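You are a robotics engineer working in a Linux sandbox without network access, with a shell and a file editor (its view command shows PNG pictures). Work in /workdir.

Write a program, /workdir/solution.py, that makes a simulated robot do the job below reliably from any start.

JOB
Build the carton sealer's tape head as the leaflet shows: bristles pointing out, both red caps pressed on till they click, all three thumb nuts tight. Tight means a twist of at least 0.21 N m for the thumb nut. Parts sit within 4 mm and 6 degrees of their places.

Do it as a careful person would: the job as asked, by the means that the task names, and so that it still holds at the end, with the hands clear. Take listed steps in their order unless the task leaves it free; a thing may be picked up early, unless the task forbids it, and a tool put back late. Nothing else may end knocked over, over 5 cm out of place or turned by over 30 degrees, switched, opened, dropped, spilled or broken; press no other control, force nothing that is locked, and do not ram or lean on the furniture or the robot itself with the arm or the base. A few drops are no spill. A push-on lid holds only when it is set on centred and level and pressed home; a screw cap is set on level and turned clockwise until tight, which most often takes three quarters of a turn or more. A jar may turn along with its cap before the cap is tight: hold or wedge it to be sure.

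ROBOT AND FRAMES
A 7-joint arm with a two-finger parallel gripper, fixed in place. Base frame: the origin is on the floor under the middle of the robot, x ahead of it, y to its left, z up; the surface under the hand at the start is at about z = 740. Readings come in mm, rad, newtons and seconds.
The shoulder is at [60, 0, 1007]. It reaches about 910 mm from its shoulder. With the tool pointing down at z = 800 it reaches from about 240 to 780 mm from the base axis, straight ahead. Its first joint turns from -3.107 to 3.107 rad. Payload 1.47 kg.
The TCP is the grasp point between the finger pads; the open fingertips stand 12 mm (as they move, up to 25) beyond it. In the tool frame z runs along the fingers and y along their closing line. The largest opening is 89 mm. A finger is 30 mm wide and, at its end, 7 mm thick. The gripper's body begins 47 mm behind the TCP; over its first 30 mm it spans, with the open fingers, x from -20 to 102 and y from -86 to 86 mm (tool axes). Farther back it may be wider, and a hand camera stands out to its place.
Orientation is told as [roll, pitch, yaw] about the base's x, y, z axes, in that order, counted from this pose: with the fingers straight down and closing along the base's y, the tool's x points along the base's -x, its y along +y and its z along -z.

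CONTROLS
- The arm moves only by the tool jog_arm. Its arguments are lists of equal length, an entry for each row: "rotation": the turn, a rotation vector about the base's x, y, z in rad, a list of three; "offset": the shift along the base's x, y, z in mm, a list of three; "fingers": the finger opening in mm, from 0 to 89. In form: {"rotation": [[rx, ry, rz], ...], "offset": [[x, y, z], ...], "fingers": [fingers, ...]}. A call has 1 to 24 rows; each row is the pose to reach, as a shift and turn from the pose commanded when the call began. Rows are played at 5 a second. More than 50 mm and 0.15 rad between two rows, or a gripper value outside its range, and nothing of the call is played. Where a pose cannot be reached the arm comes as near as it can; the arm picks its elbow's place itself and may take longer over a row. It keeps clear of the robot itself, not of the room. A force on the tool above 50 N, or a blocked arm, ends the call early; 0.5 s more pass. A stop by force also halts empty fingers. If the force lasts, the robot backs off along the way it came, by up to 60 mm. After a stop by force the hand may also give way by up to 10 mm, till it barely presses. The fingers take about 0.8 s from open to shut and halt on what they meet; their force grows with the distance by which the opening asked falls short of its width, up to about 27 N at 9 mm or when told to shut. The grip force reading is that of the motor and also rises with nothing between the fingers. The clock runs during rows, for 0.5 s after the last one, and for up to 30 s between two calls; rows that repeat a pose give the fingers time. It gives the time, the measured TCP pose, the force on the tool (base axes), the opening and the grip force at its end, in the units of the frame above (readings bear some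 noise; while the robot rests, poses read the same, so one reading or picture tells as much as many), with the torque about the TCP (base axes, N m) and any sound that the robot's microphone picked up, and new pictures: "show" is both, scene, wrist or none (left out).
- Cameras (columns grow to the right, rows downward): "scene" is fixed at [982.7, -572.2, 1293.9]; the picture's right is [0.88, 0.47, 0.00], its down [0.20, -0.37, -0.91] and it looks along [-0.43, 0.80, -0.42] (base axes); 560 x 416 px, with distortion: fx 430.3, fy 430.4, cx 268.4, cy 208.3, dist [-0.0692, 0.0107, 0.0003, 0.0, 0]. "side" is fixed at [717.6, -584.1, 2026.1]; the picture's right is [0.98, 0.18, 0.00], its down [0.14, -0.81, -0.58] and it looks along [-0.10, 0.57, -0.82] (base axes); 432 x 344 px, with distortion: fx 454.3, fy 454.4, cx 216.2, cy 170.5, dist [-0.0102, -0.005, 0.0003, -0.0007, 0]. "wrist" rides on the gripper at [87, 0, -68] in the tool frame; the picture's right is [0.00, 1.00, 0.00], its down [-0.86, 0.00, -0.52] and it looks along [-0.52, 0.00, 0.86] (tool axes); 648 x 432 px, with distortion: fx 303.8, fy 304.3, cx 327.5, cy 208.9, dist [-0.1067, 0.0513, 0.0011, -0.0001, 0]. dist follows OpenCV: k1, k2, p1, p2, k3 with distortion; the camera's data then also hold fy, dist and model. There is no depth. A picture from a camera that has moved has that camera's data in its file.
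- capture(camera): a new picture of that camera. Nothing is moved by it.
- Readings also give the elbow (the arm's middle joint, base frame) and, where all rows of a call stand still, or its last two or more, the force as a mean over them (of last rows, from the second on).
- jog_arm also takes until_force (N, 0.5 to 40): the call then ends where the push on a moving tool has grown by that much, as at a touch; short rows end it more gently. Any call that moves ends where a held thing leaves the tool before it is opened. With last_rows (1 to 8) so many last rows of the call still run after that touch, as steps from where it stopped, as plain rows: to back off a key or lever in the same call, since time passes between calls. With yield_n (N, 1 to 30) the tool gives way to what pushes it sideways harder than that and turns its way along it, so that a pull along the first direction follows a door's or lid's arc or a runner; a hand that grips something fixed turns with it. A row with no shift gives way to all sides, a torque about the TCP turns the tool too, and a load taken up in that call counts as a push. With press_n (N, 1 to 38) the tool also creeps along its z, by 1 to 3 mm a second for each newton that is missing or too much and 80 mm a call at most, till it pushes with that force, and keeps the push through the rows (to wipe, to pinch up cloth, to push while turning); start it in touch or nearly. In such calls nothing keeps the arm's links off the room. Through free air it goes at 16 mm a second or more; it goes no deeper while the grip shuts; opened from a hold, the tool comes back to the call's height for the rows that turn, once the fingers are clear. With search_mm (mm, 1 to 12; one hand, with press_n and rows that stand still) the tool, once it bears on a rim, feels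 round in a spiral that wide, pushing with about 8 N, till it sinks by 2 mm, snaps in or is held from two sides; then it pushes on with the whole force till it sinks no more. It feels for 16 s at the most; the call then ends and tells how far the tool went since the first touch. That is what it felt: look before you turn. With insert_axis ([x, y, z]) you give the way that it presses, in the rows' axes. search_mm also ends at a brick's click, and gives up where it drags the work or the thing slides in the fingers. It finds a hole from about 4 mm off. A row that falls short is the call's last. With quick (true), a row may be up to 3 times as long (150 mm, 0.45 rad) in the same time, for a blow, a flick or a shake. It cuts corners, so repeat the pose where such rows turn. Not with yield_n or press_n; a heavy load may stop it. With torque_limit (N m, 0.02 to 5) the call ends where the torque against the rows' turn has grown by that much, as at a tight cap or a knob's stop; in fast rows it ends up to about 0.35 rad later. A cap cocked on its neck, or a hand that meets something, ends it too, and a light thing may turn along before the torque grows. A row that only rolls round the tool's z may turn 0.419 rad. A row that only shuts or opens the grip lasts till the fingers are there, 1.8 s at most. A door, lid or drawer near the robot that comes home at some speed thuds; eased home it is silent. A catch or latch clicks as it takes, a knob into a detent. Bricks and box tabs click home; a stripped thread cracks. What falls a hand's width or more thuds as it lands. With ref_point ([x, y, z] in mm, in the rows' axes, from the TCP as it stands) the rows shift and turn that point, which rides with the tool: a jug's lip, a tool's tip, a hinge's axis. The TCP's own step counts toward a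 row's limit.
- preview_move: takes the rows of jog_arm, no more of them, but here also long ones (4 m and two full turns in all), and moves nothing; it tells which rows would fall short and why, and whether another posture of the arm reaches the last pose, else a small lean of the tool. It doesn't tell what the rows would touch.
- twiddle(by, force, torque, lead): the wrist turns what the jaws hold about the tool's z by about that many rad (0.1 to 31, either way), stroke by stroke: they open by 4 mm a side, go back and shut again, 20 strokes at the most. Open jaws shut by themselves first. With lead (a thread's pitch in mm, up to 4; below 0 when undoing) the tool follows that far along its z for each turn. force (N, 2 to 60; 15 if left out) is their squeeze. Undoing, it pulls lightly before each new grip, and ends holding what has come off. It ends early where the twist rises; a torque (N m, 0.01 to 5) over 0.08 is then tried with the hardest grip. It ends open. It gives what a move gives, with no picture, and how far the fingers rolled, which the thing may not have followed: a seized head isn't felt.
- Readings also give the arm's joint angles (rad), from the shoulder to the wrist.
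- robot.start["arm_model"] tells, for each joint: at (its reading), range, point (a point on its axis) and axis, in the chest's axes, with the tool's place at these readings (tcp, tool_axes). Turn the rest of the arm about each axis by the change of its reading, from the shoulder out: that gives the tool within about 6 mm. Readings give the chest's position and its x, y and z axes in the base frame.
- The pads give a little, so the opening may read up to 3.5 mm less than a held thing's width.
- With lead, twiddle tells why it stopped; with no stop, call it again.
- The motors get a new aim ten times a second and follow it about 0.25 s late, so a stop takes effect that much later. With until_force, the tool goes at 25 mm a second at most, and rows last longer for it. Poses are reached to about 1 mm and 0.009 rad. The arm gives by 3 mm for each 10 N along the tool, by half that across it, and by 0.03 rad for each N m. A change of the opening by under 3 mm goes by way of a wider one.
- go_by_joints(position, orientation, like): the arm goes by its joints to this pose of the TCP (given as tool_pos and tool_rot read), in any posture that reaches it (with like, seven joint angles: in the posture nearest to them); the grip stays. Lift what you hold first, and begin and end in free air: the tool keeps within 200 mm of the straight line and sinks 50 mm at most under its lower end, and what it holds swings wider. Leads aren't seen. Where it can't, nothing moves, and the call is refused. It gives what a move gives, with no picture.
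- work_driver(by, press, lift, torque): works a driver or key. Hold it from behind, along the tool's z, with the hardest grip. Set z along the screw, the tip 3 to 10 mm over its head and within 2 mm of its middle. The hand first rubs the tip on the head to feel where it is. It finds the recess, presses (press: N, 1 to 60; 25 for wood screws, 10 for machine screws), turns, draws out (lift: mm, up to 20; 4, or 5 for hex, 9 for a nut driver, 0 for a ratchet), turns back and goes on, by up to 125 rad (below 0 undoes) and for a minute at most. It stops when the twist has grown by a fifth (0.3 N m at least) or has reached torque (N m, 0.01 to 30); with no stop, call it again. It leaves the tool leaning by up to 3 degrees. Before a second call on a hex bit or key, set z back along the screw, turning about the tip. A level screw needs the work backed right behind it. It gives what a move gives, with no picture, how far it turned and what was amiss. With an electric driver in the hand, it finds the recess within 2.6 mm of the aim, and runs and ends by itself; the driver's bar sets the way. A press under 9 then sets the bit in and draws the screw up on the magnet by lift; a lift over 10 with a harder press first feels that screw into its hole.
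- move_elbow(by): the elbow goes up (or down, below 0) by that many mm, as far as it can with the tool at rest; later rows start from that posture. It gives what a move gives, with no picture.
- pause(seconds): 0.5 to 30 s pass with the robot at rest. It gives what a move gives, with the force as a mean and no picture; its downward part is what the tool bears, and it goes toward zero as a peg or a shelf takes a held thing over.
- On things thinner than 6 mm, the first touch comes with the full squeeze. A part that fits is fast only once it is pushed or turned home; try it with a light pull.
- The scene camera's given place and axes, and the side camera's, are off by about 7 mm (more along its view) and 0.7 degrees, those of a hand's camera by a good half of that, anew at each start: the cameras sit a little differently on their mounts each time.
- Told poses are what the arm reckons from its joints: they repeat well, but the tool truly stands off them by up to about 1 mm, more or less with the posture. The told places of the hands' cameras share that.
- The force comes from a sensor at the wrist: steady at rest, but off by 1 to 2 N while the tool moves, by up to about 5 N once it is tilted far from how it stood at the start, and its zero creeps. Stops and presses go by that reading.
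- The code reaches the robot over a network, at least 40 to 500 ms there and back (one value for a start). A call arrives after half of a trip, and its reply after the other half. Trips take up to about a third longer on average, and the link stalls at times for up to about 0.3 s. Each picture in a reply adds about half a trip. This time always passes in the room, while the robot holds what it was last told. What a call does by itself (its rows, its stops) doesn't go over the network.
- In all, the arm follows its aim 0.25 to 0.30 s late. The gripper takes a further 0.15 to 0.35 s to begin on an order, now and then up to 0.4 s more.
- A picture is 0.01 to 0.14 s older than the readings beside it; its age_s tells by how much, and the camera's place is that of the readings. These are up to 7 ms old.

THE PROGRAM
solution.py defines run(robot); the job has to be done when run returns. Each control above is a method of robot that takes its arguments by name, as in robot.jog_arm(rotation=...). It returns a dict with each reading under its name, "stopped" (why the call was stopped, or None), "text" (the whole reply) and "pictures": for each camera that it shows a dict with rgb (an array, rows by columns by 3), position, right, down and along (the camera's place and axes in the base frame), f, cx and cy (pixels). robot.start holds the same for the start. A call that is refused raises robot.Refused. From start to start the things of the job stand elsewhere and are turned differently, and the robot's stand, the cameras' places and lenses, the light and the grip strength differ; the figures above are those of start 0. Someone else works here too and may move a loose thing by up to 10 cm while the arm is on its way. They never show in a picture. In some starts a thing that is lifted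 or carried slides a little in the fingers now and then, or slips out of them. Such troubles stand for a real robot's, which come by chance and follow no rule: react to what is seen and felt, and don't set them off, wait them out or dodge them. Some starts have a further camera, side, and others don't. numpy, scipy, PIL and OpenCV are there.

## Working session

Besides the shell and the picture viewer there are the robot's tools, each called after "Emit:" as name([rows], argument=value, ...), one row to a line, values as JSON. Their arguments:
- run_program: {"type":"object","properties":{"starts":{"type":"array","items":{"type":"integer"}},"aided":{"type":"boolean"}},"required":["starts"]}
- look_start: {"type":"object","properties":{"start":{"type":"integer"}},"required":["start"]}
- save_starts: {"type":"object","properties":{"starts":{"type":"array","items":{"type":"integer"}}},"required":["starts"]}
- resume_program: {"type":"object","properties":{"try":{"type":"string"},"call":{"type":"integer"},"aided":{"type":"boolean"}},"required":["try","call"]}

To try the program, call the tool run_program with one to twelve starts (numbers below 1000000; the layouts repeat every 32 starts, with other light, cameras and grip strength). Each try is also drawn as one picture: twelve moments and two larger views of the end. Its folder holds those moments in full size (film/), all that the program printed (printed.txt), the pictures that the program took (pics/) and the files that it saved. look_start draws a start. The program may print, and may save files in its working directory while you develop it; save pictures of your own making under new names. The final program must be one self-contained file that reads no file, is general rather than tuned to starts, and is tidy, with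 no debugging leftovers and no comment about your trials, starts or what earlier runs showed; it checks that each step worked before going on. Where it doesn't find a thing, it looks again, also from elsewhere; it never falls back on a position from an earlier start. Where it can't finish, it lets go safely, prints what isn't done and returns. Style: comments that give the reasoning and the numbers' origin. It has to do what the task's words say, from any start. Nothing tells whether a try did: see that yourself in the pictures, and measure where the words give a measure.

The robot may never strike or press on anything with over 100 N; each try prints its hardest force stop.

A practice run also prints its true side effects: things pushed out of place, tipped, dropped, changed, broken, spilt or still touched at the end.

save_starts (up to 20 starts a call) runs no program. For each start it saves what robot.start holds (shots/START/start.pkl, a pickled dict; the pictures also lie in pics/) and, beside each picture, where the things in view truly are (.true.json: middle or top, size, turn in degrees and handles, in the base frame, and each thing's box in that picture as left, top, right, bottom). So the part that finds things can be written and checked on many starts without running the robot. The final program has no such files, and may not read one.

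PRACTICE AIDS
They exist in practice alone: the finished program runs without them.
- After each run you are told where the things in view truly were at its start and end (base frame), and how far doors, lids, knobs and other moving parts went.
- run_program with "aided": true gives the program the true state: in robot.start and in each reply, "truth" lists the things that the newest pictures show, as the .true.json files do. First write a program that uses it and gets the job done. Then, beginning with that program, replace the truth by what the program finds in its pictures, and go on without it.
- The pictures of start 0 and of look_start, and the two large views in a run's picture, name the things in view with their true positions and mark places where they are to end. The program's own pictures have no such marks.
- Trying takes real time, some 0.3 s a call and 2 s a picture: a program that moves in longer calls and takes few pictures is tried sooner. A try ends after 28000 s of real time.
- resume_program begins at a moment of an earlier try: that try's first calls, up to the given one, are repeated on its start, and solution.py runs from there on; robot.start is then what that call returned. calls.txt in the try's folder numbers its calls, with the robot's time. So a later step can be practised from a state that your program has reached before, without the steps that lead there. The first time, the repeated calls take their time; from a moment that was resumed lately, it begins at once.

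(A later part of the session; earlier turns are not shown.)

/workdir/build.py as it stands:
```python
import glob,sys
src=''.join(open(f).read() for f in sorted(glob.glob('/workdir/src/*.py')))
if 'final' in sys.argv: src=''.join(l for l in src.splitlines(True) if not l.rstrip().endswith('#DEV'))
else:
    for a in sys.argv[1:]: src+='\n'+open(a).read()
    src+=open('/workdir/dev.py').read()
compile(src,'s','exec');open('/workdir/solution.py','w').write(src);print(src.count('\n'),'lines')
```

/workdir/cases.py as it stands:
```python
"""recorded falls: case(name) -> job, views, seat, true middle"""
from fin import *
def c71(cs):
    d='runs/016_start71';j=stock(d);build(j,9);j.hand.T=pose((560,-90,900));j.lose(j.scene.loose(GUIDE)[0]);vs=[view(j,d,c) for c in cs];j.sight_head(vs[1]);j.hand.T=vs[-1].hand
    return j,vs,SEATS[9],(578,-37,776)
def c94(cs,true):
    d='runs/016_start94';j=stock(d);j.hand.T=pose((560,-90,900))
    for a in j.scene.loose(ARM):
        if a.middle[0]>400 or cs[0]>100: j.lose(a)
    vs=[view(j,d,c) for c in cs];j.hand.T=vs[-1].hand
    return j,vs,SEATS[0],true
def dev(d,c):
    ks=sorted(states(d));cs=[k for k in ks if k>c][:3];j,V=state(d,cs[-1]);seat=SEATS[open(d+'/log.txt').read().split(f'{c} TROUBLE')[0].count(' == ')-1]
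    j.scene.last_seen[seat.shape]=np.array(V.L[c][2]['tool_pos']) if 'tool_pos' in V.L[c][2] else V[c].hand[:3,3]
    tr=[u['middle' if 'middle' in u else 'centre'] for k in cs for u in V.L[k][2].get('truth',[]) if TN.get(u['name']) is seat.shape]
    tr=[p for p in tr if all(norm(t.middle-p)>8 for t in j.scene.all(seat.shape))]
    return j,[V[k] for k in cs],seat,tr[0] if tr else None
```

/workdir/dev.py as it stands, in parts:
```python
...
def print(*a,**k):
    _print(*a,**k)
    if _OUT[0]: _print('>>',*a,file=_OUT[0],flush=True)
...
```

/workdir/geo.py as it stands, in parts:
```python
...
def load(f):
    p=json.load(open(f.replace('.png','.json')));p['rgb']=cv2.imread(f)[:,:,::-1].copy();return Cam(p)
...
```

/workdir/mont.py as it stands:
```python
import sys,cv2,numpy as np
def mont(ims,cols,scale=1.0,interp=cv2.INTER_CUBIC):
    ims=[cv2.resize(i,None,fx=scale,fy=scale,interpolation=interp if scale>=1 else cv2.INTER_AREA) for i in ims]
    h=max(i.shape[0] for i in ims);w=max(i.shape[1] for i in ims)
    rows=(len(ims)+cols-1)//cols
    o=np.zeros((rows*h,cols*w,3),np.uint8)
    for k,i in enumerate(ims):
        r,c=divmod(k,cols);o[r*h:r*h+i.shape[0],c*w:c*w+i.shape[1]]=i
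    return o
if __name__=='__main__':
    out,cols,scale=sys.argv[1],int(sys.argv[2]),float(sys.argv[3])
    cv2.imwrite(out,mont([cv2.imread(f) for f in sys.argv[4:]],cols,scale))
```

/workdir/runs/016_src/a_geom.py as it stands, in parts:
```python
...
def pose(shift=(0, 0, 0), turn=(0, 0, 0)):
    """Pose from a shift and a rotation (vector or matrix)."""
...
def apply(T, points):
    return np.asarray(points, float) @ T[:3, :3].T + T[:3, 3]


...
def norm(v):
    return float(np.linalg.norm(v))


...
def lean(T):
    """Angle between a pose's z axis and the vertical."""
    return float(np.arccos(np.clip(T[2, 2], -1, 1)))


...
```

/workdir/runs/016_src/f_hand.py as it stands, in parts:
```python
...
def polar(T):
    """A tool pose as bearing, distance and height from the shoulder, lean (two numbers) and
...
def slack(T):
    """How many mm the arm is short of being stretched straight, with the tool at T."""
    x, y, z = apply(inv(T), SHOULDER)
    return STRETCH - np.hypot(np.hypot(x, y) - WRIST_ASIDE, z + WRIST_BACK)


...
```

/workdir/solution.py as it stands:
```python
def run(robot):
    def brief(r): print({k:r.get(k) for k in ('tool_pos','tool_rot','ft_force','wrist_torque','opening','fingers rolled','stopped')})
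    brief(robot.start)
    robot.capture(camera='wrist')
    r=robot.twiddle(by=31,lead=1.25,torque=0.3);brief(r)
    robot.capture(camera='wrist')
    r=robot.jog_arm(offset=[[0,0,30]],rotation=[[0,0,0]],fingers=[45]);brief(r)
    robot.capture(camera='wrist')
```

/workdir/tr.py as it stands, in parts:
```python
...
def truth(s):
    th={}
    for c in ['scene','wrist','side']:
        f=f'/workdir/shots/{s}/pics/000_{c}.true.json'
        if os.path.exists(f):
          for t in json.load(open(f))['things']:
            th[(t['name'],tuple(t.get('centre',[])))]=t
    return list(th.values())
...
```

```bash
cd /workdir && export OMP_NUM_THREADS=1 OPENBLAS_NUM_THREADS=1; python3 build.py final
cat > /tmp/t.py <<'E'
import sys;sys.path.insert(0,'/workdir')
from cases import *
P=lambda p,r:pose(p,Rotation.from_euler('xyz',r).as_matrix()@TOOL_DOWN)
for p,r in (([617.9,450.3,848.8],[-.005,.042,1.988]),([616.6,449.2,858.4],[-.004,.044,1.988])): T=P(p,r);print(np.round(polar(T),3).tolist(),slack(T))
rows=[]
for d in sorted(glob.glob('runs/01[1345]_start*')):
    L=pickle.load(open(d+'/log.pkl','rb'))
    for i,l in enumerate(L):
        if l[0]=='twiddle' and isinstance(l[2],dict):
            o=l[2];T=P(o['tool_pos'],o['tool_rot']);rows.append((round(float(slack(T)),1),d[5:],i,round(float(np.pi-lean(T)),3),o.get('fingers rolled'),(o['stopped'] or '')[:45],o['joint angles'][3],round(o['time']-L[i-1][2]['time'])))
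rows.sort()
for r in rows[:24]: print(r)
import collections;print(collections.Counter(r[5] for r in rows))
print(np.percentile([r[4] for r in rows if not r[5]],[0,5,50,95]))
# farthest stud/axle per layout
for s in range(32):
    u=[u for u in truth(s) if TN[u['name']] is PLATE][0];T=pose((*u['centre'][:2],740),np.radians(u.get('turn',u.get('yaw',0)))*Z)
    r=[round(norm((apply(T,(*p,0))-SHOULDER)[:2])) for p in STUDS+[(93.6,-63),(-93.6,-63)]]
    if max(r)>670: print(s,r)
E
python3 /tmp/t.py; python3 - <<'E'
import cv2,glob
from mont import mont
cv2.imwrite('/tmp/a.png',mont([cv2.imread(f) for f in sorted(glob.glob('runs/018_start108/pics/*_wrist.png'))[-3::2]],2))
E
```

```text
2000 lines
[0.679, 716.954, 848.8, -0.042, 0.006, -1.833] 0.3332890170313476
[0.679, 715.251, 858.4, -0.044, 0.008, -1.833] 0.24528567264405865
(0.5, '015_start76', 321, 0.04, 16.982, 'the twist at the wrist rose to the torque ask', 0.349, 72)
(1.4, '015_start76', 311, 0.01, 2.601, 'the arm has no room for the strokes', 0.286, 42)
(3.9, '011_start12', 309, 0.025, 15.708, '', 0.604, 61)
(7.1, '011_start12', 308, 0.028, 18.5, '', 0.686, 64)
(7.7, '011_start12', 310, 0.031, 4.067, 'the twist at the wrist rose to the torque ask', 0.705, 34)
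(8.2, '015_start76', 309, 0.03, 18.5, '', 0.716, 65)
(59.4, '015_start69', 441, 0.043, 15.533, '', 1.255, 61)
(60.8, '015_start69', 443, 0.049, 4.084, 'the twist at the wrist rose to the torque ask', 1.271, 35)
(69.6, '011_start5', 344, 0.009, 18.326, '', 1.257, 64)
(72.6, '011_start5', 346, 0.015, 4.067, 'the twist at the wrist rose to the torque ask', 1.297, 35)
(72.9, '011_start5', 345, 0.012, 15.708, '', 1.281, 62)
(77.4, '011_start14', 284, 0.007, 15.708, '', 1.307, 63)
(78.2, '015_start78', 313, 0.004, 4.66, 'the twist at the wrist rose to the torque ask', 1.395, 36)
(78.3, '011_start14', 285, 0.002, 2.321, 'the twist at the wrist rose to the torque ask', 1.321, 25)
(79.5, '011_start14', 283, 0.007, 19.722, '', 1.323, 65)
(80.9, '015_start78', 311, 0.011, 15.533, '', 1.401, 64)
(81.5, '015_start78', 309, 0.012, 17.977, '', 1.401, 65)
(83.4, '015_start69', 439, 0.047, 18.5, '', 1.417, 65)
(98.6, '015_start76', 356, 0.013, 3.613, 'the twist at the wrist rose to the torque ask', 1.517, 35)
(100.0, '011_start12', 339, 0.01, 3.63, 'the twist at the wrist rose to the torque ask', 1.527, 35)
(100.8, '011_start12', 338, 0.008, 15.708, '', 1.527, 63)
(101.9, '015_start76', 352, 0.005, 18.5, '', 1.534, 66)
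(103.4, '011_start12', 337, 0.016, 19.024, '', 1.541, 65)
(104.3, '011_start13', 342, 0.007, 19.024, '', 1.471, 64)
Counter({'': 197, 'the twist at the wrist rose to the torque ask': 95, 'the arm has no room for the strokes': 1, 'the grip shut on nothing': 1})
[ 5.17 15.53 15.88 19.2 ]
12 [501, 719, 618, 722, 543]
14 [639, 509, 606, 613, 709]
16 [606, 503, 588, 610, 686]
```

View /tmp/a.png

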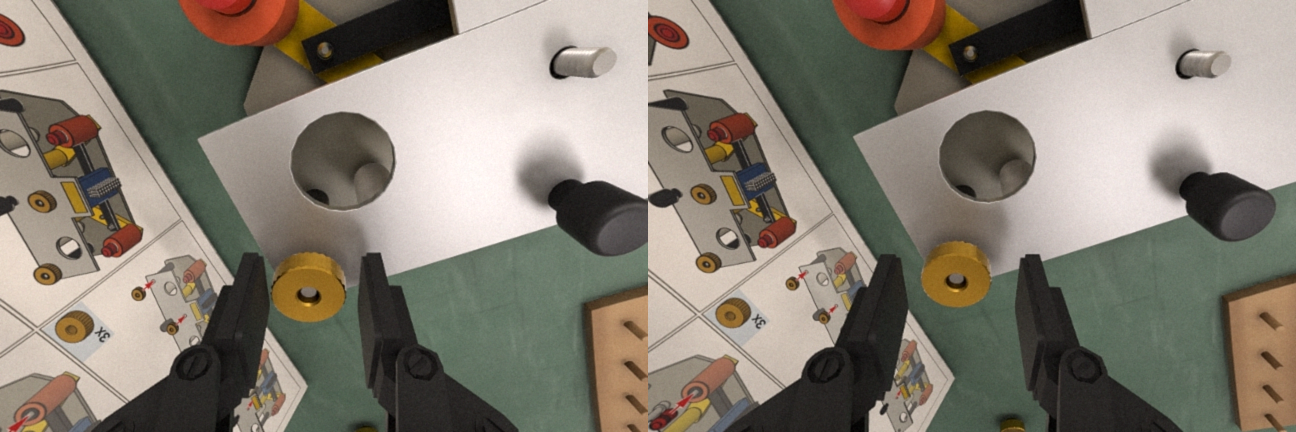

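```bash
cd /workdir; ls; wc -l src/*.py
```

```text
base0.py
build.py
cases.py
chaos.py
dbg.py
dev.py
ed.py
exp1.py
exp2.py
fin.py
geo.py
lg.sh
lib.py
m.npy
mkres.py
mont.py
ov.py
pics
pv.py
raw.py
replay.py
res.py
runs
sf2.py
sf3.py
sf4.py
shapefit.py
short.py
shots
snap.py
solution.py
src
start0
t_at.py
t_body.py
t_bright.py
t_cal.py
t_cal2.py
t_cls.py
t_col.py
t_dims.py
t_drop.py
t_edges.py
t_fail.py
t_fall.py
t_harvest.py
t_link.py
t_link2.py
t_map.py
t_mount.py
t_onpin.py
t_plan.py
t_pre.py
t_scores.py
t_slid.py
t_stock.py
t_survey.py
t_zoom.py
tr.py
undef.py
v
   213 src/a_geom.py
   153 src/b_shapes.py
   288 src/c_vision.py
   337 src/d_search.py
    94 src/e_scene.py
   130 src/f_hand.py
   183 src/g_plan.py
   613 src/h_job.py
    17 src/z_run.py
  2028 total
```

```bash
cd /workdir; cat src/h_job.py
```

```text
# ----------------------------------------------------------------------------------------
# The job.
# ----------------------------------------------------------------------------------------

# place: the part's pose on the side plate, or on the swing arm with the number given as
# carrier. entry: how far above that its underside meets the top of its pin.
Seat = collections.namedtuple("Seat", "shape place entry carrier", defaults=[None])
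ARM_PLACES = [pose((42 * side, 10.5, DECK), (side * ARM_SPREAD - np.pi / 2) * Z) for side in (-1, 1)]
CAP_LEVEL = 59.0  # on its arm, once it has clicked
SEATS = [  # in the leaflet's order
    *(Seat(ARM, place, PIN_TOP - DECK) for place in ARM_PLACES),
    Seat(LINK, pose((0, -33.8, DECK + ARM_THICKNESS)), LINK_PIN_TOP - ARM_THICKNESS),
    Seat(BRUSH, pose((0, -51.5, DECK)), BRUSH_PIN_TOP - DECK),
    *(Seat(RUBBER, pose((AXLE_X, 0, ARM_THICKNESS)), AXLE_TOP - ARM_THICKNESS, arm) for arm in (0, 1)),
    *(Seat(CAP, pose((AXLE_X, 0, CAP_LEVEL)), AXLE_TOP - CAP_LEVEL, arm) for arm in (0, 1)),
    *(Seat(GUIDE, pose((x, 41.5, COLLAR_TOP)), PIN_TOP - COLLAR_TOP) for x in (-72, 72)),
    Seat(BRASS, pose((0, 41.5, COLLAR_TOP)), PIN_TOP - COLLAR_TOP),
    *(Seat(SPACER, pose((*stud, DECK)), STUD_TOP - DECK) for stud in STUDS),
    Seat(COVER, pose(COVER_LEVEL * Z), STUD_TOP - COVER_LEVEL),
    *(Seat(NUT, pose((*stud, COVER_TOP)), STUD_TOP - COVER_TOP) for stud in STUDS),
]
FASTENERS = (CAP, NUT)
# Two arcs of views from about 370 mm up, which overlap by half and cover all that the arm reaches.
SURVEY = ([unpolar(np.radians(bearing), 570, 1065, 0, -0.63) for bearing in (-55, -20, 15, 50, 85)]
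          + [unpolar(np.radians(bearing), 415, 1050, 0, -0.3) for bearing in (88, 52, 15, -22, -58)])
SAFE_HEIGHT = 1060.0  # the fingertips clear the leaflet, the tallest thing on the bench
SWING_HEIGHT = SAFE_HEIGHT + 50  # going by the joints, the tool may sink by 50 mm
HOVER = 20.0          # a part arrives this far above its pin, in case it has slid on the way
TOUCH = 4.0           # N; twice the force sensor's error in motion
# A pin's chamfer catches a bore from about 1.4 mm off. After a miss the aim is varied in smaller
# steps, first along the tool's x, which the camera judges worst.
PROBES = [(0, 0), (0, 0), (1.2, 0), (-1.2, 0), (0, 1.2), (0, -1.2), (2.4, 0), (-2.4, 0)]
NEEDED_TWIST, NUT_TWIST = 0.21, 0.3  # N m: what the job asks for, and that with a margin
NUT_PITCH = 1.25                     # M8


class Job:
    def __init__(self, robot):
        self.robot, self.hand, self.scene = robot, Hand(robot), Scene()
        self.plate, self.arms = None, []
        self.asides = itertools.cycle((0.0, 0.25, -0.25, 0.12, -0.12))  # rad: each survey looks from other places
        self.load, self.held, self.plan = None, None, None  # what the fingers hold, its pose in them, and how

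    # ---- Moving and looking about

    def untwist(self, T):
        """Rises clear of everything and goes by the joints to a plain posture high above T."""
        hand = self.hand
        bearing, distance, *_, roll = polar(T)
        hand.move(within_reach(shifted(hand.T, max(0, SWING_HEIGHT - hand.T[2, 3]) * Z)))
        for turn in (roll, 0):
            if hand.stopped or hand.go_elbow_up(unpolar(bearing, np.clip(distance, 400, 560), SWING_HEIGHT, roll=turn)):
                break
        if hand.stopped:
            raise Trouble(hand.stopped)

    def travel(self, T, fingers=None):
        """Goes to T, by way of a fresh posture where the arm needs one."""
        if self.hand.twisted() and not self.load or not self.cross_over(T, fingers):
            self.untwist(T)
            if not self.cross_over(T, fingers):
                raise Trouble("the arm fell short on its way")

    def cross_over(self, T, fingers):
        """Goes to T over everything in the way, as low as that allows. Returns whether it got there."""
        hand = self.hand
        fingers = hand.fingers if fingers is None else fingers
        points, load = self.scene.obstacles(but=self.load), self.load and (self.load.shape, self.held)
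        for height in np.arange(min(hand.T[2, 3], T[2, 3]), max(hand.T[2, 3], SAFE_HEIGHT) + 150, 20):
            A, B = (end if end[2, 3] >= height else within_reach(shifted(end, (height - end[2, 3]) * Z))
                    for end in (hand.T, T))
            across = swing(A, B)
            if all(clearance(P, max(hand.opening, fingers), points, load) > 15 for P in [A] + across):
                break
        up, down = straight(hand.T, A) if A is not hand.T else [], straight(B, T) if B is not T else []
        arrived = hand.play(up + across + down, [hand.fingers] * len(up) + [fingers] * len(across + down))
        if hand.stopped:
            raise Trouble(hand.stopped)
        return arrived

    def views_from(self, poses):
        """Pictures from the poses, or from as far above them as keeps the hand clear."""
        views, points = [], self.scene.obstacles()
        for T in poses:
            while clearance(within_reach(T), OPEN, points) < 25:
                T = shifted(T, 20 * Z)
            self.travel(within_reach(T), OPEN)
            views.append(self.hand.look())
        return views

    def views_of_bench(self, aside=0.0):
        """Pictures of the whole bench, with the arm swung aside by so many rad for a second try."""
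        poses = [unpolar(*(polar(T) + [aside, 0, 0, 0, 0, 0])) for T in SURVEY]
        self.untwist(poses[0])
        return self.views_from(poses)

    def views_round(self, point, aside):
        """Three pictures of the bench round a point, from places 200 mm apart."""
        bearing, distance = polar(pose(point))[:2]
        near = np.clip(distance, 480, 640)  # any nearer, the elbow would fold to its end
        tilt = -0.3 - (distance - near) / 450
        return self.views_from([unpolar(bearing + aside / 4 + left / near, near - back, 930, 0, tilt - back / 350)
                                for left, back in ((-110, 30), (0, 130), (110, 30))])

    def take_stock(self):
        """Finds the side plate, calibrates the camera on it, and then finds all the rest."""
        hand, scene = self.hand, self.scene
        for aside in itertools.islice(self.asides, 4):
            views = self.views_of_bench(aside)
            hand.camera.learn_colours(views)
            search = Search(views)
            top = search.bench()
            # Till the camera is calibrated, the views disagree on up to half the edges.
            scene.things = search.find([LEAFLET], top, 0.1) + search.find([PLATE, COVER], top, 0.18)
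            for plate in scene.all(PLATE):
                close = self.views_from([unpolar(*polar(plate.T)[:2], BENCH + 150, roll=roll + aside) @ pose(10 * X)
                                         for roll in (-2, 0, 2)])
                hand.camera.learn_mount(hand.mounts[-len(close):])  # all round, so that the arm's sag cancels
                if calibrate(hand.camera, plate, close + [v for v in views if v.inside(v.project(plate.middle), 70)]):
                    self.plate, plate.mounted, scene.things = plate, True, [plate]
                    scene.update(views + close)
                    return
        raise Trouble("the side plate was not found")

    # ---- Taking a part

    def goals(self, seat):
        """The poses that a part may have on its seat, as the head stands now."""
        T = (self.plate if seat.carrier is None else self.arms[seat.carrier]).T @ seat.place
        if seat.shape is LINK:  # the arms have some play, so it goes by their pins
            left, right = (apply(arm.T, (LINK_PIN_X, 0, ARM_THICKNESS)) for arm in self.arms)
            T = pose((left + right) / 2, heading(right - left) * Z)
        return [pose(T[:3, 3], (polar(T)[0] + turn) * Z) for turn in TURNS] if seat.shape.round else [T]

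    def resting_places(self, thing, rest):
        """Poses on the free mat for a part that rests in the given way."""
        poses = [(spot, pose(turn=turn * Z) @ rest) for spot in self.scene.free_spots(thing) for turn in TURNS]
        poses = [shifted(T, np.r_[spot - apply(T, thing.shape.middle)[:2], BENCH]) for spot, T in poses]
        points = self.scene.obstacles(but=thing)
        return [T for T in poses if thing.shape.bounds.distance(apply(inv(T), points)).min() > 8
                and all(self.scene.top[cell_of(corner)] for corner in apply(T, thing.shape.bounds.hull))]

    def stopovers(self, thing, rest, any_way_round):
        """The resting places that bring a part on. Standing with its flat sides facing the shoulder,
        the wrist can take it either way round; lying, it is best taken with its top facing there."""
        places = [T for T in self.resting_places(thing, rest) if not alike(T, thing.T, 100, 0.7)]
        across = HOLDS[thing.shape][0].across
        if not any_way_round and lean(rest) > 1:
            return [T for T in places if np.cos(heading(T[:3, 2]) - polar(T)[0]) < -0.8]
        if not any_way_round and across is not None:
            return [T for T in places if abs(np.cos(heading(T[:3, :3] @ across) - polar(T)[0])) > 0.7]
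        return places

    def parking_place(self):
        """Where the held part can be put down: in one of its rests, or else just as it is held."""
        thing, points = self.load, self.scene.obstacles(but=self.load)
        for rest in thing.shape.rests + [grounded(thing.shape.hull, TOOL_DOWN @ self.held[:3, :3])]:
            goal = best_goal(thing.shape, self.plan.hold, self.held, self.resting_places(thing, rest), points)[1]
            if goal is not None:
                return goal
        return self.plan.upright

    def moves(self, seat, things):
        """What may be done toward filling a seat, in the order of preference, as (thing, goals,
        whether these are the seat's, kind of grip). Whatever lies on the head is cleared off first.
        A part that lies on its side, stands too far off or faces the wrong way goes by a free
        spot. Neighbours that leave the fingers no room are moved aside."""

        def direct(group):
            return ((thing, self.goals(seat), True, SOUND) for thing in group if thing.shape is seat.shape)

        def detours(group, kinds):
            for number, kind, thing in itertools.product(range(max(len(shape.rests) for shape in HOLDS)), kinds, group):
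                if number < len(thing.shape.rests):
                    yield thing, self.stopovers(thing, thing.shape.rests[number], kind != SOUND), False, kind

        def rescues(group):
            return ((thing, [], False, RESCUE) for thing in group)

        if started := [thing for thing in things if self.on_pin(thing, seat)]:
            return direct(started)
        scene, fitted = self.scene, Thing(seat.shape, self.goals(seat)[0])
        on_head = scene.neighbours([fitted] + [thing for thing in scene.things if thing.mounted], 3)
        by_seat = [thing for thing in scene.neighbours([fitted], 45) if thing not in things]
        return itertools.chain(direct(on_head if len(on_head) == 1 else []),
                               detours(on_head, [SOUND, MAKESHIFT]), rescues(on_head),
                               direct(things), detours(by_seat, [SOUND]), detours(things, [SOUND, MAKESHIFT]),
                               detours(scene.neighbours(things, 45), [SOUND]), rescues(things))

    def choose(self, seat):
        """The next part to take, a plan for it, and whether that leads to the seat."""
        hand, scene = self.hand, self.scene
        things = sorted(scene.loose(seat.shape), key=lambda thing: norm(thing.middle - hand.T[:3, 3]))
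        if not things:
            raise Trouble("none is in sight")
        for thing, goals, for_seat, kind in self.moves(seat, things):
            limits = (seat.entry + HOVER, self.most_tilt(seat)) if for_seat else ()
            if plan := plan_move(thing, goals, scene.obstacles(but=thing), hand.T, kind, *limits):
                plan.kind = kind  #DEV
                return thing, plan, for_seat
        for thing in things:  # it may have been misjudged, so it is looked for afresh
            scene.forget(thing)
        raise Trouble("the fingers cannot get at it")

    def most_tilt(self, seat):
        """How far the fingers may lean at a seat. Caps are pressed and nuts turned along them, so
        there they lean only as much as the arm needs to reach."""
        if seat.shape not in FASTENERS:
            return 0.5
        bearing, distance, height, *_ = polar(self.goals(seat)[0])
        return 0.04 + max(0, 4 - slack(unpolar(bearing, distance, height + 31 + seat.entry + HOVER))) / WRIST_BACK

    def on_pin(self, thing, seat):
        """Whether this is a cap or nut that has begun to go on, and so must not be pulled."""
        x, y, z = (thing.T - self.goals(seat)[0])[:3, 3]
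        return seat.shape in FASTENERS and np.hypot(x, y) < 3 and -4 < z < seat.entry - 3.5

    def take(self, seat):
        """Picks a part up. Returns whether it is bound for the seat."""
        hand, scene = self.hand, self.scene
        thing, plan, for_seat = self.choose(seat)
        for _ in range(4):
            # A last look from just above, as it may have been moved while the arm was on its way.
            self.travel(within_reach(plan.pick @ pose(-LAST_LOOK * Z)), plan.opening)
            view, expected = hand.look(), plan.pick
            before = thing.T  #DEV
            in_view = len(view.visible_edges(thing, scene.things)[0]) >= FEW_EDGES
            if in_view and locate(thing, [view], scene.things, resting_doubt(thing)) < 0.5:
                scene.forget(thing)
            scene.update([view])
            show("close look", thing in scene.things, twist_between(before, thing.T))  #DEV
            thing, plan, for_seat = self.choose(seat)
            if norm((plan.pick - expected)[:3, 3]) < 15:
                break
        show("plan", thing.shape.name[:6], plan.kind, for_seat, polar(plan.pick), polar(plan.put), plan.opening, clearance(plan.pick, plan.opening, self.scene.obstacles(thing)), clearance(shifted(plan.put, drop_of(thing.shape) * Z), plan.hold.width + LET_GO, self.scene.obstacles(thing)))  #DEV
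        if plan.opening != hand.fingers or not alike(hand.T, plan.pick @ pose(-LAST_LOOK * Z), 5, 0.05):
            self.travel(within_reach(plan.pick @ pose(-LAST_LOOK * Z)), plan.opening)
        thing.tried.append(plan.pick)
        in_line = plan.pick @ pose(-40 * Z)
        arrived = hand.play(straight(hand.T, in_line, 5) + straight(in_line, plan.pick, 5), until_force=TOUCH + 2)
        if not arrived and not alike(hand.T, plan.pick, 2.5, 0.03):
            raise Trouble("the fingers met something on their way to it")
        hand.set_fingers(0)
        show("shut", hand.opening, plan.hold.width, hand.reply["finger_force"], hand.force)  #DEV
        if abs(hand.opening - plan.hold.width) > 3.5:
            raise Trouble(f"the fingers shut to {hand.opening:.0f} mm, not {plan.hold.width:.0f}")
< truncated lines 249-322 >
...ted(goal, 8 * Z) @ inv(self.held), 10)
        self.hand.move(shifted(goal, -0.5 * Z) @ inv(self.held), 1.5, until_force=TOUCH)
        show("set down", twist_between(goal, self.hand.T @ self.held), self.hand.stopped[:40])  #DEV
        self.check_load()
        thing = self.load
        self.let_go()
        thing.T = shifted(thing.T, -height_of(thing) * Z)

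    # ---- Fitting a part

    def move_head(self, T):
        """The side plate is at T, and all that is mounted has gone along."""
        change = T @ inv(self.plate.T)
        for thing in self.scene.things:
            if thing.mounted:
                thing.T = change @ thing.T

    def sight_head(self, view):
        """Finds the head in the same picture as the held part, so that the arm's errors cancel."""
        others = [thing for thing in self.scene.things if thing is not self.plate]
        if len(view.visible_edges(self.plate, others)[0]) < 30:  # the cover plate can hide it
            return
        for span in (0, 25):
            seen = Thing(PLATE, self.plate.T)
            slide(seen, view, others, span)
            score = fit(seen, [view], others, (3, 3, 0.5, 0.002, 0.002, 0.1), reaches=(10, 6, 4, 2.5, 2, 2))
            show("  plate", score, twist_between(self.plate.T, seen.T))  #DEV
            if score > 0.6:
                break
        else:
            raise Trouble("the side plate is not where it was")
        self.move_head(seen.T)
        if not any(cover.mounted for cover in self.scene.all(COVER)):
            for arm, place in zip(self.arms, ARM_PLACES):
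                # An arm has 0.7 mm of play on its pivot and 0.06 rad on its stop pin.
                seen = Thing(ARM, pose((self.plate.T @ place)[:3, 3], arm.T[:3, :3]))
                others = [thing for thing in self.scene.things if thing is not arm]
                score = fit(seen, [view], others, (0.4, 0.4, 0.1, 0.004, 0.004, 0.03), reaches=(8, 5, 3, 2, 2))
                show("  arm", score, twist_between(arm.T, seen.T))  #DEV
                if score > 0.6:
                    arm.T = seen.T

    def aim(self, seat, above):
        """The tool's pose that has the held part so far above its seat."""
        goal = min(self.goals(seat), key=lambda T: norm(twist_between(T @ inv(self.held), self.hand.T)[3:]))
        return shifted(goal, above * Z) @ inv(self.held)

    def height_above(self, seat):
        return (self.hand.T @ self.held)[2, 3] - self.goals(seat)[0][2, 3]

    def line_up(self, seat):
        """Brings the part 4 mm above its pin, till a picture shows no point of it 0.9 mm off."""
        hand = self.hand
        for _ in range(4):
            view = hand.look()
            self.sight_load(view)
            self.sight_head(view)
            aim, home = self.aim(seat, seat.entry + 4), self.aim(seat, drop_of(seat.shape))
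            if not alike(self.held, self.plan.held, 2, 0.04) and (
                    strain(aim, 0) == np.inf or np.pi - lean(aim) > self.most_tilt(seat) + 0.02
                    or clearance(home, self.plan.hold.width + LET_GO, self.scene.obstacles(but=self.load)) < 0):
                raise Trouble("it has slid too far in the fingers")
            show(" error", twist_between(hand.T @ self.held, aim @ self.held))  #DEV
            error = apply(aim @ self.held, seat.shape.hull) - apply(hand.T @ self.held, seat.shape.hull)
            if np.linalg.norm(error * [1, 1, 0.3], axis=1).max() < 0.9 + seat.shape.radius / 300:
                return
            hand.move(aim, 15)
            self.check_load()

    def thread_on(self, seat):
        """Gets the part's bore over the end of its pin, which shows by a slow descent that meets nothing."""
        hand = self.hand
        for probe in PROBES:
            self.line_up(seat)
            aside = (hand.T[:3, :2] @ probe) * [1, 1, 0]
            above, inside = (shifted(self.aim(seat, seat.entry + height), aside) for height in (3, -5))
            entered = hand.play([above] + straight(above, inside, 1.5), until_force=TOUCH)
            self.check_load()
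            show("entry", entered, self.height_above(seat) - seat.entry, hand.force)  #DEV
            if entered or self.height_above(seat) < seat.entry - 3.5:
                return
            hand.move(shifted(above, Z))
        raise Trouble("it does not go onto its pin")

    def lower(self, seat, beyond, force):
        """Goes on down until it pushes with the force, or is so far beyond the seat."""
        depth = self.height_above(seat) + beyond
        self.hand.move(shifted(self.hand.T, -depth * Z), 5 if depth > 20 else 2, until_force=force)
        show("down", self.height_above(seat), self.hand.force, self.hand.stopped[:40])  #DEV

    def slide_home(self, seat):
        """Lowers the part to its seat. A stud has a shoulder below its thread, 13 mm down. A bore
        that comes to stand on that is tried a little to each side."""
        hand, entered = self.hand, self.hand.T
        for probe in PROBES[2:6] + [None]:
            self.lower(seat, -drop_of(seat.shape) or 1.5, TOUCH + 2)
            if not probe or seat.shape not in (SPACER, COVER) or not 11 < seat.entry - self.height_above(seat) < 16:
                return
            hand.move(shifted(entered, np.r_[0.8 * entered[:2, :2] @ probe, hand.T[2, 3] + 2 - entered[2, 3]]))

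    def press_cap(self, seat):
        """Presses harder and harder, and returns whether the cap has clicked."""
        for force in (8, 18, 30, None):
            if "snap" in self.hand.sounds or "click" in self.hand.sounds:
                return True
            if force:
                self.lower(seat, 0.3 * force, force)  # the arm gives by 3 mm for each 10 N
        return False

    def twist_held(self):
        """Grips the nut and rolls on in small steps. Returns the most twist that it stood up to."""
        hand, twist = self.hand, 0.0
        idle, opening = hand.reply["wrist_torque"][2], hand.fingers
        hand.set_fingers(0)
        for _ in range(6):
            hand.play([hand.T @ pose(turn=turn * Z) for turn in (0.02, 0.04)])
            twist = max(twist, hand.reply["wrist_torque"][2] - idle)
            if twist > NEEDED_TWIST + 0.03:
                break
        hand.set_fingers(opening)
        return twist

    def screw_down(self, seat):
        """Runs the nut down, and returns whether it then stands up to the twist."""
        hand, height, stops = self.hand, self.height_above(seat), 0
        for _ in range(6):  # a call makes two or three turns, and the nut needs six
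            hand.note(self.robot.twiddle(by=31, lead=NUT_PITCH, torque=NUT_TWIST))
            hand.fingers = self.plan.hold.width + 8
            show("twiddle", twist_between(self.aim(seat, 0), hand.T), hand.reply.get("fingers rolled"), hand.stopped)  #DEV
            height = max(0.0, height - NUT_PITCH * hand.reply.get("fingers rolled", 0.0) / (2 * np.pi))
            down, stops = hand.stopped or not height, stops + ("torque asked" in hand.stopped)
            hand.move(self.aim(seat, height), 3)  # the strokes leave the tool a mm or two off
            # The fingers can ride over the knurl at a twist below that which the strokes have reached.
            if down and (twist := max(self.twist_held(), NUT_TWIST * (stops > 1))) > NEEDED_TWIST + 0.01:
                print(f"thumb nut: stands up to {twist:.2f} N m")
                return True
        return False

    def seated(self, thing, seat):
        return same_pose(seat.shape, thing.T, self.goals(seat)[0], 2.5, 0.07)  # inside the job's 4 mm and 6 degrees

    def check_seated(self, thing, seat, felt):
        """Looks whether the part sits on its seat, from a second side if need be. Where the hand
        has felt it arrive, fewer of its edges need to show."""
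        hand, scene = self.hand, self.scene
        for _ in range(2):
            view = hand.look()
            self.sight_head(view)
            thing.T = self.goals(seat)[0]
            score = locate(thing, [view], scene.things, (1, 1, 1, 0.01, 0.01, 0.05))
            show("seated", felt, score, twist_between(self.goals(seat)[0], thing.T))  #DEV
            if score > (0.55 if felt else 0.7) and self.seated(thing, seat):
                return
            *place, roll = polar(hand.T)
            self.travel(within_reach(shifted(unpolar(*place, roll - np.copysign(1.2, roll)), 30 * Z)))
        self.lose(thing)
        self.sight_by_edges(seat, [view])
        raise Trouble("it is not on its seat")

    def sight_by_edges(self, seat, views):
        """Looks for a missing part where its colour may not set it apart: at any height on its pin,
        and a tube also any way up, on the head or round the place where it went missing."""
        scene, shape, goal = self.scene, seat.shape, self.goals(seat)[0]
        poses = [shifted(goal, height * Z) for height in np.arange(0, seat.entry + 4, 4)]
        if shape in TUBES and len(views) > 1:
            for place in (self.plate.middle, scene.last_seen.get(shape, goal[:3, 3])):
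                poses += Search(views, scene.things).traced(shape, place[:2])
        rated = []
        for guess in (Thing(shape, T) for T in poses):
            for _ in range(2):  # the second fit is no longer drawn toward the guess
                score = locate(guess, views, scene.things, (1, 1, 3, 0.05, 0.05, 0.2))
            if score > 0.7 and not any(pierces(guess, thing) for thing in scene.things):
                if Search(views).likeness(guess) > 0.25:  # it rates 0.5 amid its own colour
                    rated.append((score, guess))
        show("  by edges", sorted((round(float(s), 2), *t.middle.round().tolist()) for s, t in rated)[-1:])  #DEV
        if rated:
            scene.things.append(max(rated, key=lambda pair: pair[0])[1])
            scene.things[-1].rating = -max(s for s, _ in rated)  #DEV

    def fit_on(self, seat):
        thing = self.load
        started = self.on_pin(thing, seat)
        if not started:
            self.hand.sounds = ""
            aside = pose(-45 * Y * (seat.shape is COVER))  # so that the first picture shows the head beside it
            self.travel(within_reach(shifted(self.plan.goal @ aside, (seat.entry + HOVER) * Z) @ inv(self.held), 2))
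            self.thread_on(seat)
        if seat.shape is CAP:
            fast = self.press_cap(seat)
        else:
            self.slide_home(seat)
            fast = seat.shape is not NUT or self.screw_down(seat)
        # A part that binds on the way down is only askew in the fingers: let go, it slides home.
        # The link bar's far end cannot be felt, as the bar just tips in the fingers.
        felt = self.height_above(seat) < 4 and seat.shape is not LINK
        self.let_go()
        self.check_seated(thing, seat, felt)
        if not fast and seat.shape is CAP and started:
            print("red cap: pressed again and seen on its seat, though no click was heard")
        elif not fast:
            raise Trouble("it has not clicked" if seat.shape is CAP else "it has not come tight")
        return thing

    # ---- When something goes wrong

    def lose(self, thing):
        self.scene.forget(thing)
        self.scene.fallen.add(thing.shape)
        self.scene.last_seen[thing.shape] = self.hand.T[:3, 3]

    def free_hand(self):
        """Stands what the fingers hold on the bench, and draws back."""
        hand, thing = self.hand, self.load
        if self.holding() and not hand.fingers:
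            goal = self.parking_place()
            try:
                self.travel(shifted(goal, 30 * Z) @ inv(self.held))
                self.lower_to_bench(goal)
                return
            except Trouble:
                if self.holding():
                    hand.move(shifted(hand.T, (BENCH - hand.T[2, 3]) * Z), 5, until_force=TOUCH + 2)
        if self.load:
            self.lose(thing)
            self.load = None
        if not hand.fingers:
            hand.set_fingers(min(hand.opening + LET_GO + 2, OPEN))
        hand.move(within_reach(hand.T @ pose(-50 * Z)), 25)

    def look_again(self, seat, everywhere):
        """Looks afresh round the place of the trouble, and over the whole bench if a part is still
        missing. One that is nowhere to be found may have been knocked over, or be half hidden."""
        scene, shape, here = self.scene, seat.shape, self.hand.T[:3, 3]
        needed = [other.shape for other in SEATS if other.shape is shape]

        def study(views):
            self.find_head(views)
            scene.update(views)
            if scene.missing(needed):
                self.sight_by_edges(seat, views)

        views = self.views_round(scene.last_seen.get(shape, here) if scene.missing(needed) else here, next(self.asides))
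        study(views)
        if everywhere or scene.missing(needed):
            views += self.views_of_bench(next(self.asides))
            study(views)
        if scene.missing(needed):
            scene.fallen.add(shape)
            scene.update(views, FOUND - BARELY_FOUND)

    def find_head(self, views):
        """Follows the head if it has been moved."""
        search = Search(views, [thing for thing in self.scene.things if not thing.mounted])
        if search.settle(Thing(PLATE, self.plate.T)) < BARELY_FOUND:
            for plate in search.find([PLATE], np.linalg.norm(MAP - self.plate.T[:2, 3], axis=2) < 200, 0.08):
                self.move_head(plate.T)

    def fill(self, seat):
        """Brings a part to the seat, with up to seven setbacks, and returns it."""
        setbacks, stale = 0, False
        for _ in range(18):
            try:
                if stale:
                    self.look_again(seat, setbacks % 3 == 0)
                    stale = False
                for thing in self.scene.loose(seat.shape):  # one that slipped out on its pin may have slid home
                    if seat.shape not in FASTENERS and self.seated(thing, seat):
                        return thing
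                if self.take(seat):
                    return self.fit_on(seat)
                self.set_down()
            except (Trouble, self.robot.Refused) as trouble:
                show("TROUBLE", polar(self.hand.T), self.hand.reply["time"])  #DEV
                print(f"{seat.shape.name}: {trouble}")
                self.free_hand()
                setbacks, stale = setbacks + 1, True
                if setbacks > 7:
                    break
        raise Trouble(f"the {seat.shape.name} could not be fitted")

    def mount(self, seat):
        thing = self.fill(seat)
        thing.mounted = True
        if seat.shape is ARM:
            self.arms.append(thing)

    def stand_clear(self):
        """Leaves the hand empty, open and well above the bench."""
        if self.load or not self.hand.fingers:
            self.free_hand()
        self.hand.move(within_reach(shifted(self.hand.T, 50 * Z)))
        self.travel(within_reach(shifted(self.hand.T, max(0, SAFE_HEIGHT - self.hand.T[2, 3]) * Z), 40), OPEN)
```

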